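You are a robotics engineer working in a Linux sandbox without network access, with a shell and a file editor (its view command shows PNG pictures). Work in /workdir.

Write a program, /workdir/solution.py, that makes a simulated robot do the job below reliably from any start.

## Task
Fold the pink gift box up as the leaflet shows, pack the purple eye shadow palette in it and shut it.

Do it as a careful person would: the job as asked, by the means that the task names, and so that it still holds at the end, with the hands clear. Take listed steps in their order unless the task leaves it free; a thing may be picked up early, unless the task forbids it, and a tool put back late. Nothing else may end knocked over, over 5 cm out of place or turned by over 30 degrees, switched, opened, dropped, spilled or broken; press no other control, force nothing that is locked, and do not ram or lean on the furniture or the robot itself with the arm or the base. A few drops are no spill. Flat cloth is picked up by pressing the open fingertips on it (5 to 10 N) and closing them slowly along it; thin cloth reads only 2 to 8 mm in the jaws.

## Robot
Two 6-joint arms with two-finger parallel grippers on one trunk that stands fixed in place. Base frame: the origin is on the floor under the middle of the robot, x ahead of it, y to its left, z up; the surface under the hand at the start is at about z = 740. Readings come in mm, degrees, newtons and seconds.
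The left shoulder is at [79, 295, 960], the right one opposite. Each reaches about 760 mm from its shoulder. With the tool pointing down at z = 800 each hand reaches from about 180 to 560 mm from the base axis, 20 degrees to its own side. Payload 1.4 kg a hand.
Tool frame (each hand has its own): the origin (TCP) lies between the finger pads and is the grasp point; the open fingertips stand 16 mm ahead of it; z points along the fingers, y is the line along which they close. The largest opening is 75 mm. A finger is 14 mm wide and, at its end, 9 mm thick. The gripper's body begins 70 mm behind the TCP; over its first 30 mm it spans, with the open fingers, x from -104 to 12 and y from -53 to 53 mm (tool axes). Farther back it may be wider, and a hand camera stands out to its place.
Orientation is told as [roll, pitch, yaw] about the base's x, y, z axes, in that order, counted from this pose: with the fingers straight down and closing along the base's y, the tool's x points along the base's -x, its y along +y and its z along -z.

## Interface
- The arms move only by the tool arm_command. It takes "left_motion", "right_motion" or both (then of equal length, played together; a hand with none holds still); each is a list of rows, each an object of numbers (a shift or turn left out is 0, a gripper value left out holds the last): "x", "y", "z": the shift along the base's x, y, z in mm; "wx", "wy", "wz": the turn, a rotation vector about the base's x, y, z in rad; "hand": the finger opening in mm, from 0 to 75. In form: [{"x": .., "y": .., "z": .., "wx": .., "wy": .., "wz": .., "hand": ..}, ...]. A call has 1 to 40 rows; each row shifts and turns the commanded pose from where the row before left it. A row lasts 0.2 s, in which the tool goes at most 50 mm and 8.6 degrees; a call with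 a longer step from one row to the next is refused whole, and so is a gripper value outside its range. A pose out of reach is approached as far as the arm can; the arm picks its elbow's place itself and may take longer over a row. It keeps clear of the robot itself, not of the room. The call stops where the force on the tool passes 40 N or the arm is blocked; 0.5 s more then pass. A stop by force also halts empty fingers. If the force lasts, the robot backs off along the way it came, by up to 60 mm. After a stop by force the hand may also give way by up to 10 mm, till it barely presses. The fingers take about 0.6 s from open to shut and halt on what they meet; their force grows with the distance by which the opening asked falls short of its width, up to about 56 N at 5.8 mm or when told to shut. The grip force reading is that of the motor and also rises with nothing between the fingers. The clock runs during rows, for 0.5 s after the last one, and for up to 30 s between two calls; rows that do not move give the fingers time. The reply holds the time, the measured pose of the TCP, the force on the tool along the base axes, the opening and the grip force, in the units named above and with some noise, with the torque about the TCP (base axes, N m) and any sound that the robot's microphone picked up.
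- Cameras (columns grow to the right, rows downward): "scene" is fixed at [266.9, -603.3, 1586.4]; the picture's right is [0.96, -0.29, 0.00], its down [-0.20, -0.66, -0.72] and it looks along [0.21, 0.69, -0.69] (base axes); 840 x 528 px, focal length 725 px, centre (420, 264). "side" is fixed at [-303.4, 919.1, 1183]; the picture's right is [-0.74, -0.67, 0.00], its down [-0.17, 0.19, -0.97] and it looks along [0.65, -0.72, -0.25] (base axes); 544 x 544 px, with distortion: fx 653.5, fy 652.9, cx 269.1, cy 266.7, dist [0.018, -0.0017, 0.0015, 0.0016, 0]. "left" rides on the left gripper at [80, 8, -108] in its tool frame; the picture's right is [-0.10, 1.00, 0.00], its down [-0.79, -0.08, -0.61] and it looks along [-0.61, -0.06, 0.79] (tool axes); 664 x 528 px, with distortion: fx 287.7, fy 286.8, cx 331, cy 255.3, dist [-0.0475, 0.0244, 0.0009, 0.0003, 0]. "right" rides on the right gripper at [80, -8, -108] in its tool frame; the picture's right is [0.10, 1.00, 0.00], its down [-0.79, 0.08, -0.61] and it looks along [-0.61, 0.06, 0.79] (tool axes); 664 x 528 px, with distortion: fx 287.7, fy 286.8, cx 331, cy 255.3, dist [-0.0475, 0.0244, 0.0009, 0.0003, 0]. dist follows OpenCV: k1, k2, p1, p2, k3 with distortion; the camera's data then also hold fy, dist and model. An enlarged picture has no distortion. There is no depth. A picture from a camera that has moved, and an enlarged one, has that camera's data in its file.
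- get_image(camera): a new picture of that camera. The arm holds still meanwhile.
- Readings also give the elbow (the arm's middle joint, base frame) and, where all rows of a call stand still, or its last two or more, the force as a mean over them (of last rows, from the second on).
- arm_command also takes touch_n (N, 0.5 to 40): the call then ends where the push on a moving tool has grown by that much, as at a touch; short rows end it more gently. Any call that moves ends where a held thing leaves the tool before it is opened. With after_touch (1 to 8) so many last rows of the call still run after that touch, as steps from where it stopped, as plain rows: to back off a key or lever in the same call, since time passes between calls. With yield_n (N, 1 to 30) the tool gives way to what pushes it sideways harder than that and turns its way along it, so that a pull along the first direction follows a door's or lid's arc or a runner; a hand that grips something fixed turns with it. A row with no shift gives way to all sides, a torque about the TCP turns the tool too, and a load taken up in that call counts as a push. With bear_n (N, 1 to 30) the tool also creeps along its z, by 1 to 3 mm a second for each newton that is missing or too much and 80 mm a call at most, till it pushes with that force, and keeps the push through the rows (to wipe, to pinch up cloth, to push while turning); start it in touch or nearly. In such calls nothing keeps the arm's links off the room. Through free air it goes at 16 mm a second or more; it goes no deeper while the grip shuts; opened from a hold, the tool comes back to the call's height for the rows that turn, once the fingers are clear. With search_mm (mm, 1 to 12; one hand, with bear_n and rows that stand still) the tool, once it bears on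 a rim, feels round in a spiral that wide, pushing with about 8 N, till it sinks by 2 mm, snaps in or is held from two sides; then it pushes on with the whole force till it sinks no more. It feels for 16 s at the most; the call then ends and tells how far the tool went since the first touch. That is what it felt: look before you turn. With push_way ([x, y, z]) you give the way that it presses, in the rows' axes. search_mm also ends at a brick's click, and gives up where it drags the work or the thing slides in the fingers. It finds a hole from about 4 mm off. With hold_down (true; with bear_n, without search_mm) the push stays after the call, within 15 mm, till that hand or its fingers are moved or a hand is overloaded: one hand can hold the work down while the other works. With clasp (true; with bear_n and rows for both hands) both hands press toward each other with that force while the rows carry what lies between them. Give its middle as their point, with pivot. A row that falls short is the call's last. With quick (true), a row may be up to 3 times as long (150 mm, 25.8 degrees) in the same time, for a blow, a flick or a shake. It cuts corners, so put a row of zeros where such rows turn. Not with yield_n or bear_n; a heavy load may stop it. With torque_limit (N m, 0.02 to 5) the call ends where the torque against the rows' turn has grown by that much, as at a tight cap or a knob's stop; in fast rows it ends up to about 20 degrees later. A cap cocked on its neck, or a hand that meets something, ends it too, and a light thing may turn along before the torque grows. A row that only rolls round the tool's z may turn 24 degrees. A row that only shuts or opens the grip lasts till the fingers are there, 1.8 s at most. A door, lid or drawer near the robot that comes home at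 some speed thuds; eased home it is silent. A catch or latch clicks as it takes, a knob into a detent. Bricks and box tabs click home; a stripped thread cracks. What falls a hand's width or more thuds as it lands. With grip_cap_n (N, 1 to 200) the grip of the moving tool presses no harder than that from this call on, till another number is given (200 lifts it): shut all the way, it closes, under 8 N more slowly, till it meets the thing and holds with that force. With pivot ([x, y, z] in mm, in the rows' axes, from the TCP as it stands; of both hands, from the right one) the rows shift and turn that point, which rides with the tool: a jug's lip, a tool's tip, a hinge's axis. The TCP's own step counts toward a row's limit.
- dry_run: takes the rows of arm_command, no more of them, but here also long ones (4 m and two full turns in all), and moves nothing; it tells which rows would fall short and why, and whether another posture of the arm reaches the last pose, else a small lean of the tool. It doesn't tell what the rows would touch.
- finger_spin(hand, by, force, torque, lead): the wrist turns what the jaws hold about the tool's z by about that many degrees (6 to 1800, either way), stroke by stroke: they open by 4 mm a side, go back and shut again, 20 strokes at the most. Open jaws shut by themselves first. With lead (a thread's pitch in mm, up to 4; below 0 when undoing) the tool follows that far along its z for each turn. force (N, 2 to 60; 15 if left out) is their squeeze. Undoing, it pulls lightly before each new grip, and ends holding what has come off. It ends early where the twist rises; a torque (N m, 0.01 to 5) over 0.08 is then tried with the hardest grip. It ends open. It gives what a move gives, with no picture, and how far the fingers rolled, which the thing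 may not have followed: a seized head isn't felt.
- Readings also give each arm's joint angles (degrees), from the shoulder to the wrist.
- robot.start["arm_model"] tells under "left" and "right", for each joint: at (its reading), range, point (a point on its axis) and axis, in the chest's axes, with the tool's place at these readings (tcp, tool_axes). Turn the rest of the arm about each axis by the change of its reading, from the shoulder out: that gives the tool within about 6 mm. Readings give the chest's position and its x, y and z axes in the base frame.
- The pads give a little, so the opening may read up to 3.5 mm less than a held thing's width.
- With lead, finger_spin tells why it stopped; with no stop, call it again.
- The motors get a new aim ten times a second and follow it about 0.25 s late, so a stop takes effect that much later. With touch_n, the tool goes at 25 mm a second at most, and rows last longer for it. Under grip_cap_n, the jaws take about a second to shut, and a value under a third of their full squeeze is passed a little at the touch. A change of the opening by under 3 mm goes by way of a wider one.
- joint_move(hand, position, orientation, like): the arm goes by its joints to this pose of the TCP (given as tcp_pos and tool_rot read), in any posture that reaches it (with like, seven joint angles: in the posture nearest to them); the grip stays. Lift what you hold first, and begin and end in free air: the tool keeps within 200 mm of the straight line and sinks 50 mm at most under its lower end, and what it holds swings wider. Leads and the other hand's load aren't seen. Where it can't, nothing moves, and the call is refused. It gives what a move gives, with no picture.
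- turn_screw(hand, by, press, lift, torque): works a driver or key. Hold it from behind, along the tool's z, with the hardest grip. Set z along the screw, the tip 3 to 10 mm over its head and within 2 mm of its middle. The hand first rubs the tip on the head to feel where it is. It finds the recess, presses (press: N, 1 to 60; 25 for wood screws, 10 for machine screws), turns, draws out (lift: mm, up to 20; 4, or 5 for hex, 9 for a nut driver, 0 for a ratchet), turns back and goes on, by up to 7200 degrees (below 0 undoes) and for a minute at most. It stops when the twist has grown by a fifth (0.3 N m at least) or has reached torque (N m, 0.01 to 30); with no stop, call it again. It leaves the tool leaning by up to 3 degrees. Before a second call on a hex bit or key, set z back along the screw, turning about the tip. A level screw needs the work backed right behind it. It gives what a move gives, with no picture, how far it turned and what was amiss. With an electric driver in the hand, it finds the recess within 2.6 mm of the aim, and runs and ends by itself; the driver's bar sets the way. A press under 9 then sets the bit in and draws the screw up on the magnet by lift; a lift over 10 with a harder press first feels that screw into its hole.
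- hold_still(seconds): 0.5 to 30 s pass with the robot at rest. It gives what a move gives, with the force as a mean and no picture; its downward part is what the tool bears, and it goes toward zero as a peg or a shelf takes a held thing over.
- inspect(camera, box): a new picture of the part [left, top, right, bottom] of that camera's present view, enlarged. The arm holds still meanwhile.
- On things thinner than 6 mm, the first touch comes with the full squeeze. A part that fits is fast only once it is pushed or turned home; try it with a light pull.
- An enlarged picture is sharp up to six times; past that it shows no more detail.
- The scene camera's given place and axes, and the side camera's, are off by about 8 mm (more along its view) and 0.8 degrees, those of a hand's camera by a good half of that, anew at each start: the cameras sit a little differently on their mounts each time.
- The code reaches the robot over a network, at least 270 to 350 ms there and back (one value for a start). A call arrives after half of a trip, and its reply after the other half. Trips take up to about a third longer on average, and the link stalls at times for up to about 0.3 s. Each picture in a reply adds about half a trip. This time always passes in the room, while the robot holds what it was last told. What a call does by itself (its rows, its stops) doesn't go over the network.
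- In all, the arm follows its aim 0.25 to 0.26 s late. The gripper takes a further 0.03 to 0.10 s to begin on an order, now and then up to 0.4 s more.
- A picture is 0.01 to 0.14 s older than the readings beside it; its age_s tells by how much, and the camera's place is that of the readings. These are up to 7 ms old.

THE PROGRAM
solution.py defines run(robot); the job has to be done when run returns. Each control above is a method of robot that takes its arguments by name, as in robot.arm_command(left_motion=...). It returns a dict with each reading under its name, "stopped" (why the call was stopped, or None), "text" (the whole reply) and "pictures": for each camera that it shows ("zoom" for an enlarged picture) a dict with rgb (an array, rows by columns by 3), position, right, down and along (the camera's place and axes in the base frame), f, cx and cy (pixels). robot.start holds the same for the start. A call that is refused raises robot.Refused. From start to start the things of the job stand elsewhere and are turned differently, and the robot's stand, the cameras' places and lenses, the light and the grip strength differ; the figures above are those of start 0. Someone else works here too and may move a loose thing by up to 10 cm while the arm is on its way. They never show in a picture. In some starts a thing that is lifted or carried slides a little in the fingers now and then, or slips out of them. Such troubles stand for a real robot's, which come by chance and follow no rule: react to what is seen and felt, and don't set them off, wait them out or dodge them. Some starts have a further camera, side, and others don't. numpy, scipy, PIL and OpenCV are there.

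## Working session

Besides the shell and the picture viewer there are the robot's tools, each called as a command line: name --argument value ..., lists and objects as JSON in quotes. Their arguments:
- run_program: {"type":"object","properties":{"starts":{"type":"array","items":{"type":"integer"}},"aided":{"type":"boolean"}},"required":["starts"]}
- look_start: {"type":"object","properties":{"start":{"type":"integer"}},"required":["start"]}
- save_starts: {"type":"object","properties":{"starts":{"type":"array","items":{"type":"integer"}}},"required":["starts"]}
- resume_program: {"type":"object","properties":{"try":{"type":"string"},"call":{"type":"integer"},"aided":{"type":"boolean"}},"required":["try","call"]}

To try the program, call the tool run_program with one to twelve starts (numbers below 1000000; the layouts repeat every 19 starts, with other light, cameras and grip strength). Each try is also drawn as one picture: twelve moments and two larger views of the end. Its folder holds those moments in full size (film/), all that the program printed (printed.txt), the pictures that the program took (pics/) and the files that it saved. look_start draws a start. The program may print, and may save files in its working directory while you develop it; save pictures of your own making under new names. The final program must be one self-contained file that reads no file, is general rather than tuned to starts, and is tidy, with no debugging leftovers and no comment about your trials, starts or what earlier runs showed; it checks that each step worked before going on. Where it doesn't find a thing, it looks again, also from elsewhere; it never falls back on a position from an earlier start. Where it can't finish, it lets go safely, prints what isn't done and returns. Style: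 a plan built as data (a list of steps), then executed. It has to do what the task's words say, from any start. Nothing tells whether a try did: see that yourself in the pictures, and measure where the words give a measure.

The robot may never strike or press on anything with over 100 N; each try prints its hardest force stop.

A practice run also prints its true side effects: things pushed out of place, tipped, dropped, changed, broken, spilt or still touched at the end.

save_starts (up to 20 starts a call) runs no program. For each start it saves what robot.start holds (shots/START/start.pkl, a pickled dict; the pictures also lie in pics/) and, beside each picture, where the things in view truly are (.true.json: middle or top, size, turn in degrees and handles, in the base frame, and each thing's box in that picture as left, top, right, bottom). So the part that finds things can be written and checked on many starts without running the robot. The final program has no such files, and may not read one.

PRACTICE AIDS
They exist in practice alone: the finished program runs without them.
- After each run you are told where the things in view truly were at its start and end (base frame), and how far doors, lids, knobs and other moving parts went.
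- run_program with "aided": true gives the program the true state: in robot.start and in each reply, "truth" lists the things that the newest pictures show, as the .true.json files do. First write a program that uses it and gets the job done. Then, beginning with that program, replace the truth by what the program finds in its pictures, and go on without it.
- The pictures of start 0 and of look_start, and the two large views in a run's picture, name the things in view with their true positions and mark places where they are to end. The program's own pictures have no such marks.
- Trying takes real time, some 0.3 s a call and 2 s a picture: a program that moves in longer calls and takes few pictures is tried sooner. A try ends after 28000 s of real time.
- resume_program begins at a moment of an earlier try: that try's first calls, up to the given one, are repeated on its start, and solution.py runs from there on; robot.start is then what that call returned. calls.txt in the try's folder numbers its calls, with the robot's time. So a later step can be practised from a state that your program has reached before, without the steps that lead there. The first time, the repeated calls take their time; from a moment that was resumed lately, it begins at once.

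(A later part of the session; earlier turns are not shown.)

```bash
cd /workdir; ls; wc -l *.py
```

```text
__pycache__
core.py
dev.py
feas.py
lab.py
mont.py
pics
resume.txt
runs
see.py
shots
skills.py
solution.py
start0
vis.py
xlib.py
  279 core.py
   62 dev.py
   23 feas.py
  140 lab.py
   17 mont.py
   48 see.py
  222 skills.py
   24 solution.py
  119 vis.py
   74 xlib.py
 1008 total
```

```bash
cd /workdir; cat core.py; cat dev.py; cat solution.py
```

```text
import numpy as np, cv2, pickle, time
from scipy.spatial.transform import Rotation

HANDS = ("left", "right")
TABLE = 740.0


def vec(*a):
    return np.array(a, float)


def shift(x=0.0, y=0.0, z=0.0):
    T = np.eye(4)
    T[:3, 3] = x, y, z
    return T


def _turn(i, j, deg):
    T = np.eye(4)
    c, s = np.cos(np.radians(deg)), np.sin(np.radians(deg))
    T[i, i], T[i, j], T[j, i], T[j, j] = c, -s, s, c
    return T


def rx(deg):
    return _turn(1, 2, deg)


def ry(deg):
    return _turn(2, 0, deg)


def rz(deg):
    return _turn(0, 1, deg)


def twist(x):
    """Pose from a shift (mm) and a rotation vector (degrees)."""
    T = shift(*x[:3])
    T[:3, :3] = cv2.Rodrigues(np.radians(np.array(x[3:6], float)))[0]
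    return T


def untwist(T):
    return np.r_[T[:3, 3], np.degrees(Rotation.from_matrix(T[:3, :3]).as_rotvec())]


def inv(T):
    I = np.eye(4)
    I[:3, :3] = T[:3, :3].T
    I[:3, 3] = -T[:3, :3].T @ T[:3, 3]
    return I


def apply(T, P):
    return np.asarray(P, float) @ T[:3, :3].T + T[:3, 3]


def gap(A, B):
    """Shift and turn, in the common outer frame, that lead from pose A to pose B."""
    return np.r_[B[:3, 3] - A[:3, 3], untwist(B @ inv(A))[3:]]


def blend(A, B, u):
    d = gap(A, B) * u
    T = twist(np.r_[0, 0, 0, d[3:]]) @ A
    T[:3, 3] = A[:3, 3] + d[:3]
    return T


DOWN = ry(180)
TIP = shift(z=16)
LINKS = (20.0, 264.0, 252.2, 74.0)
ELBOW_BEND = 13.76
WRIST_TO_TIP = shift(44, 0, 166.3) @ TIP
Q_LOW, Q_HIGH = vec(-148, -88, 18, -88, -88, -118), vec(148, 118, 175, 88, 88, 118)
STIFFNESS = np.radians(vec(80, 80, 80, 10, 10, 10))
STICTION = vec(0.1, 0.3, 0.2, 0.2, 0.15, 0.15)
CAL_MEAN = np.r_[np.zeros(18), 0.05, 0.05, 0.15, 0.5, 0.5, 0.5]
CAL_SPREAD = np.r_[2, 2, 2, 4, 3, 4, 4, 4, 4, .5, .5, .5, 10, 10, 5, 1, 1, .5, .01, .08, .1, .2, .2, .01]


class Arm:
    def __init__(self, hand, start):
        self.hand, self.sign = hand, (-1 if hand == "left" else 1)
        self.root = shift(60, -300 * self.sign, 960)
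        self.cal = CAL_MEAN.copy()
        along, right = vec(-0.609, 0.06 * self.sign, 0.791), vec(0.0975 * self.sign, 0.995, 0)
        along /= np.linalg.norm(along)
        right -= along * (right @ along)
        right /= np.linalg.norm(right)
        self.mount = shift(80, -8 * self.sign, -124)
        self.mount[:3, :3] = np.array([right, np.cross(along, right), along]).T
        self.read(start)
        self.aim_q = self.q.copy()
        self.bias = np.zeros(6)
        self.drag = np.zeros(6)
        self.goal, self.push = self.pose(), np.zeros(6)
        self.opening, self.lost = self.width, False

    def read(self, reply):
        h, j = self.hand, reply[self.hand + "_joint angles"]
        self.q = vec(self.sign * j[0], j[1], j[3], j[4], self.sign * (j[5] - 90), self.sign * j[6])
        r = reply[h + "_tool_rot"]
        q = self.solve(shift(*reply[h + "_tcp_pos"]) @ rz(r[2]) @ ry(r[1]) @ rx(r[0]) @ DOWN @ TIP)
        if q is not None and np.abs(q - self.q).max() < 0.5:
            self.q = (self.q + q) / 2
        self.width = reply[h + "_grip_width"]

    def resync(self):
        self.aim_q, self.drag = self.q.copy(), np.zeros(6)
        self.goal, self.push, self.opening, self.lost = self.pose(), np.zeros(6), -9, True

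    def chain(self, q):
        steps = (rz(q[0]), shift(LINKS[0]) @ ry(q[1]), shift(z=LINKS[1]) @ ry(q[2] - ELBOW_BEND),
                 shift(z=LINKS[2]) @ ry(q[3] + ELBOW_BEND), shift(z=LINKS[3]) @ rx(q[4]), rz(q[5]), WRIST_TO_TIP)
        frames = [self.root]
        for step in steps:
            frames.append(frames[-1] @ step)
        return np.array(frames[1:])

    def solve(self, T):
        w = (inv(self.root) @ T @ inv(WRIST_TO_TIP))[:3, 3]
        heading = np.degrees(np.arctan2(w[1], w[0]))
        M = (rz(-heading) @ T)[:3, :3]
        pitch = np.arctan2(M[0, 2], M[2, 2]) % (2 * np.pi)
        r, z = np.hypot(w[0], w[1]) - LINKS[0] - LINKS[3] * np.sin(pitch), w[2] - LINKS[3] * np.cos(pitch)
        c = (r * r + z * z - LINKS[1] ** 2 - LINKS[2] ** 2) / (2 * LINKS[1] * LINKS[2])
        if abs(c) > 1:
            return None
        elbow = np.arccos(c)
        shoulder = np.arctan2(r, z) - np.arctan2(LINKS[2] * np.sin(elbow), LINKS[1] + LINKS[2] * c)
        q = np.degrees(vec(0, shoulder, elbow, pitch - shoulder - elbow, -np.arcsin(M[1, 2]), np.arctan2(M[1, 0], M[1, 1])))
        return q + vec(heading, 0, ELBOW_BEND, -ELBOW_BEND, 0, 0)

    def levers(self, q):
        """Joint torques (N m) for each newton at the fingertips, and those of the arm's weight."""
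        C = self.chain(q)
        P, axes = C[:, :3, 3], C[np.arange(6), :3, [2, 1, 1, 1, 0, 2]]
        centres = np.array([(P[1] + P[2]) / 2, (P[2] + P[3]) / 2, (P[3] + P[4]) / 2, P[4], P[4] + 70 * axes[5]])
        weights = -9.81 * np.triu(np.ones((6, 6)))[:, 1:] * vec(1.2, 1.0, 0.45, 0.4, 0.6)
        arm = (weights[:, :, None] * (centres[None] - P[:6, None])).sum(1)
        return np.c_[np.cross(axes, P[6] - P[:6]), axes] / 1000, (axes[:, 0] * arm[:, 1] - axes[:, 1] * arm[:, 0]) / 1000

    def _slip(self, cal):
        return self.root @ twist(cal[12:18]) @ inv(self.root)

    def true_pose(self, q, torque, cal=None):
        cal = self.cal if cal is None else cal
        return self._slip(cal) @ self.chain(q + cal[:6] + cal[18:] * torque)[6]

    def pose(self):
        J, weight = self.levers(self.q)
        return self.true_pose(self.q, weight - self.load())

    def load(self):
        """Joint torques with which the arm pushes on things."""
        lag = self.aim_q - self.bias - self.q
        return (lag - np.clip(lag, -STICTION, STICTION)) * STIFFNESS

    def camera(self, cal=None):
        return self.mount @ twist((self.cal if cal is None else cal)[6:12])

    def plan(self, T, push):
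        """Motor angles at which the fingertips truly are at T, and the aim that makes them push so."""
        q = self.solve(inv(self._slip(self.cal)) @ T)
        if q is None:
            return None, None
        J, weight = self.levers(q)
        q = q - self.cal[:6] - self.cal[18:] * (weight - J @ push)
        return q, q + J @ push / STIFFNESS

    def margin(self, T, push=np.zeros(6)):
        q = self.plan(T, push)[1]
        return -99 if q is None else min((q - Q_LOW).min(), (Q_HIGH - q).min())

    def force(self):
        """Push of the fingertips, from how far the joints lag behind their aim."""
        J = self.levers(self.q)[0][:, :3]
        w = 1 / (STICTION * STIFFNESS + 0.03)
        return np.linalg.lstsq(J * w[:, None], (self.aim_q - self.bias - self.q) * STIFFNESS * w, rcond=None)[0]

    def wrench(self):
        return np.linalg.solve(self.levers(self.q)[0], (self.aim_q - self.bias - self.q) * STIFFNESS)


class Trouble(Exception):
    pass


class Way:
    """A way point of the fingertips."""
    def __init__(self, T, push=(0, 0, 0), opening=None, speed=60, at=None, moment=(0, 0, 0), time=0):
        lever = np.zeros(3) if at is None else at - T[:3, 3]
        self.push = np.array(push, float) if len(push) == 6 else np.r_[push, np.cross(lever, push) + moment]
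        self.T, self.opening, self.speed, self.time = T, opening, speed, time


class Body:
    def __init__(self, robot):
        self.robot = robot
        self.arms = {h: Arm(h, robot.start) for h in HANDS}
        self.reply = robot.start
        self.heard = []

    def take(self, reply):
        self.reply = reply
        for arm in self.arms.values():
            arm.read(reply)

    def _track(self, arm, ways):
        out, T, push, opening = [], arm.goal, arm.push, None
        for way in ways:
            d = gap(T, way.T)
            n = int(np.ceil(max(1, np.linalg.norm(d[:3]) / (0.2 * way.speed), np.linalg.norm(d[3:]) / min(7, 0.07 * way.speed),
                                np.linalg.norm((way.push - push)[:3]) / 2.5, way.time / 0.2) - 1e-6))
            for u in np.arange(1, n + 1) / n:
                width = way.opening if opening is None or way.opening is None else opening + u * (way.opening - opening)
                out.append((blend(T, way.T, u), push + u * (way.push - push), width))
            T, push, opening = way.T, way.push, way.opening
        return out

    def _rows(self, arm, track):
        rows, states = [], []
        last_q, aim, drag, opening = arm.plan(arm.goal, arm.push)[0], arm.aim_q, arm.drag, arm.opening
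        for T, push, width in track:
            q, want = arm.plan(T, push)
            if q is None or (want < Q_LOW - 2).any() or (want > Q_HIGH - 1).any():
                raise Trouble("the %s arm cannot reach %s" % (arm.hand, T[:3, 3].round()))
            drag = np.clip(drag + (q - last_q), -STICTION, STICTION)
            want = want + drag + arm.bias
            d = gap(arm.chain(aim)[6] @ inv(TIP), arm.chain(want)[6] @ inv(TIP))
            row = dict(zip(("x", "y", "z", "wx", "wy", "wz"), map(float, np.r_[d[:3], np.radians(d[3:])])))
            if width is not None and (abs(width - opening) >= 3 or (width in (0, 75) and width != opening)):
                row["hand"] = opening = float(np.clip(width, 0, 75))
            rows.append(row)
            states.append((T, push, opening, want, drag))
            last_q, aim = q, want
        return rows, states

    def move(self, cap=None, **ways):
        options = {} if cap is None else {"grip_cap_n": cap}
        tracks = {h: self._track(self.arms[h], w) for h, w in ways.items()}
        n = max(map(len, tracks.values()))
        plans = {h: self._rows(self.arms[h], t + t[-1:] * (n - len(t))) for h, t in tracks.items()}
        for i in range(0, n, 40):
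            self.take(self.robot.arm_command(**{h + "_motion": rows[i:i + 40] for h, (rows, _) in plans.items()}, **options))
            extra = [l[:150] for l in self.reply["text"].split("\n") if l and not l.startswith(("left_", "right_", "chest", "clock")) and "joints allow" not in l and "stops so far" not in l]
            if extra:
                print("   NOTE", self.robot.calls, extra)
            for h, (_, states) in plans.items():
                arm = self.arms[h]
                arm.goal, arm.push, arm.opening, arm.aim_q, arm.drag = states[min(i + 40, n) - 1]
            if self.reply["stopped"] or "short" in self.reply["text"]:
                for h in plans:
                    self.arms[h].resync()
                return False
        return True

    def free(self, cap=None, **ways):
        """A move that ends in free air, where the readings show what the motors aim at."""
        done = self.move(cap, **ways)
        for h in ways:
            arm = self.arms[h]
            if done and arm.lost:
                arm.aim_q, arm.lost = arm.q + arm.drag + arm.bias, False
                arm.goal = arm.pose()
        return done

    def settle(self, hand, within=1.0, tries=3):
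        """In free air: bring the fingertips to their goal in spite of the joints' friction."""
        arm = self.arms[hand]
        for _ in range(tries):
            if np.linalg.norm(gap(arm.pose(), arm.goal)[:3]) < within:
                break
            miss = arm.plan(arm.goal, arm.push)[0] - arm.q
            keep, arm.bias = arm.bias, arm.bias + miss
            self.move(**{hand: [Way(arm.goal, arm.push)]})
            arm.bias = keep
from see import *
from skills import *
np.set_printoptions(suppress=True,precision=1,linewidth=170)
SHORT={'pink gift box':'box','purple eye shadow palette':'pal','left side':'sideL','right side':'sideR','left front ear':'fearL','right front ear':'fearR','left back ear':'bearL','right back ear':'bearR','front wall':'front','wall top':'top','inner wall':'inner','back wall':'back','lid':'lid','lid flap':'flap','left lid wing':'wingL','right lid wing':'wingR'}
class Spy:
    """wraps the robot and keeps the newest truth"""
    def __init__(s,robot): s._r=robot; s.start=robot.start; s.Refused=robot.Refused; s.T={}; s.clock=0; s.calls=0; s.states={}; s.log={}; s.things=None; s.note(robot.start)
    def note(s,r):
        s.clock=r.get('clock',s.clock)
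        for t in r.get('truth',[]):
            n=SHORT.get(t['name']) or SHORT.get(t['name'].replace('pink gift box ',''))
            if n: s.T[n]=dict(t,at=s.clock)
    def __getattr__(s,n):
        def f(**k):
            s.snap(); r=getattr(s._r,n)(**k); s.note(r); s.calls+=1; s.log[s.calls]=(n,{a:b for a,b in r.items() if a not in('pictures','truth')}); return r
        return f
    def snap(s):
        if s.things:
            body,eyes=s.things
            s.states[s.calls]=pickle.dumps(({h:body.arms[h].__dict__ for h in HANDS},{k:v for k,v in eyes.__dict__.items() if k not in('body','robot')},s.T))
    def box(s): b=s.T['box']; return vec(*b['centre'][:2],b['yaw'])
    def ang(s,*ns): return ' '.join('%s=%s%s'%(n,s.T[n]['now'] if n in s.T else None,'' if n in s.T and s.T[n]['at']==s.clock else '?') for n in ns)
PARK={'left':shift(270,330,930)@DOWN,'right':shift(270,-330,930)@DOWN}
def quick_cal(body,eyes,n=8):
    rs=np.random.RandomState(1); c=apply(flat(eyes.box),[0,30,0])
    body.move(**{h:[Way(PARK[h],speed=180)] for h in HANDS})
    for h in HANDS:
        arm=body.arms[h]; P=[]
        while len(P)<n:
            T=shift(*np.clip(c[:2]+rs.uniform(-70,70,2),[280,-100],[450,250]),rs.uniform(780,850))@rx(rs.uniform(-30,30))@ry(rs.uniform(-25,10))@rz(rs.uniform(-110,110))@DOWN
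            cam=(T@arm.mount)[:3,3]
            if arm.margin(T)>10 and cam[2]>840 and cam[0]>230: P.append(T)
        P.sort(key=lambda T:arm.solve(T)[5])
        for T in P:
            body.move(**{h:[Way(T,speed=180,opening=75)]}); eyes.survey(h)
        body.move(**{h:[Way(PARK[h],speed=180)]})
    print('cal',eyes.calibrate().max().round(1),len(eyes.shots),eyes.box)
def save(name,body,eyes,extra=None):
    pickle.dump(({h:body.arms[h].__dict__ for h in HANDS},{k:v for k,v in eyes.__dict__.items() if k not in('body','robot')},extra),open(name+'.pkl','wb'))
    print('SAVED',name,'after call',body.robot.calls)
def load(path,body,eyes):
    a,e,extra=pickle.load(open(path,'rb'))
    for h in HANDS: body.arms[h].__dict__.update(a[h])
    for arm in body.arms.values(): arm.push=np.r_[arm.push,0,0,0][:6]; arm.lost=False
    eyes.__dict__.update(e); return extra

sind=lambda a:np.sin(np.radians(a)); cosd=lambda a:np.cos(np.radians(a))
def session(f):
    def run(robot):
        robot=Spy(robot); body=Body(robot); eyes=Eyes(body)
        if robot.start['clock']>0:
            name,call=open('/workdir/resume.txt').read().split(); robot.calls=int(call)
            if name.startswith('008'): load('/workdir/runs/008_start7/cal.pkl',body,eyes)
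            else:
                robot.states={k:v for k,v in pickle.load(open('/workdir/runs/%s/states.pkl'%name,'rb')).items() if k<=robot.calls}
                a,e,T=pickle.loads(robot.states[robot.calls]); eyes.__dict__.update(e); robot.T={**T,**robot.T}
                for h in HANDS: body.arms[h].__dict__.update(a[h])
        robot.things=body,eyes
        try: f(robot,body,eyes)
        except Trouble as e: print('TROUBLE',e)
        finally: robot.snap(); pickle.dump(robot.states,open('states.pkl','wb')); pickle.dump(robot.log,open('log.pkl','wb'))
    return run
import sys; sys.path.insert(0,'/workdir')
from dev import *
@session
def run(robot,body,eyes):
  tr=Truth(robot,eyes.off,-3.5); w=Worker(body,tr)
  park=lambda h:w.travel(h,PARK[h]); see=lambda:robot.get_image(camera='scene')
  see(); w.verbose=0
  for n in('sideL','sideR'): w.bend('left',n,tr.angle(n),to=146,hold=10,r=19)
  park('left'); see(); p=robot.T['pal']; print(robot.ang('sideL','sideR','fearL','fearR','bearL','bearR'))
  w.carry('right',flat(vec(*p['centre'][:2],p['yaw'])+eyes.off)@shift(z=9-3.5),flat((505,-78,115))@shift(z=9-3.5)); park('right')
  for _ in range(3):
    tr.look()
    done=w.repose(vec(340,40,15)); park('left'); park('right')
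    if done: break
  see()
  for n in ('fearL','fearR'): tr.look(); w.ear('right',n,hold=6)
  park('left'); park('right'); see(); w.repose(vec(370,108,-13)); park('left'); park('right'); see()
  for n in ('bearL','bearR'): tr.look(); w.ear('left',n,hold=6)
  park('right'); see(); print(robot.calls,robot.box(),robot.ang('sideL','sideR','fearL','fearR','bearL','bearR')); w.verbose=1
  for _ in range(3):
    w.prise('left','inner',max(0,tr.angle('inner')),span0=73,tmax=27,first=32,top=42,hold=4,speed=30); park('left'); see()
    if tr.angle('inner')>11: break
  w.shovel('right',tr.angle('inner'),hold=8); see(); print('SHOVELLED',robot.calls)
  w.roll('right',[max(0,robot.T[n]['now']) for n in('front','top','inner')],step=True)
```

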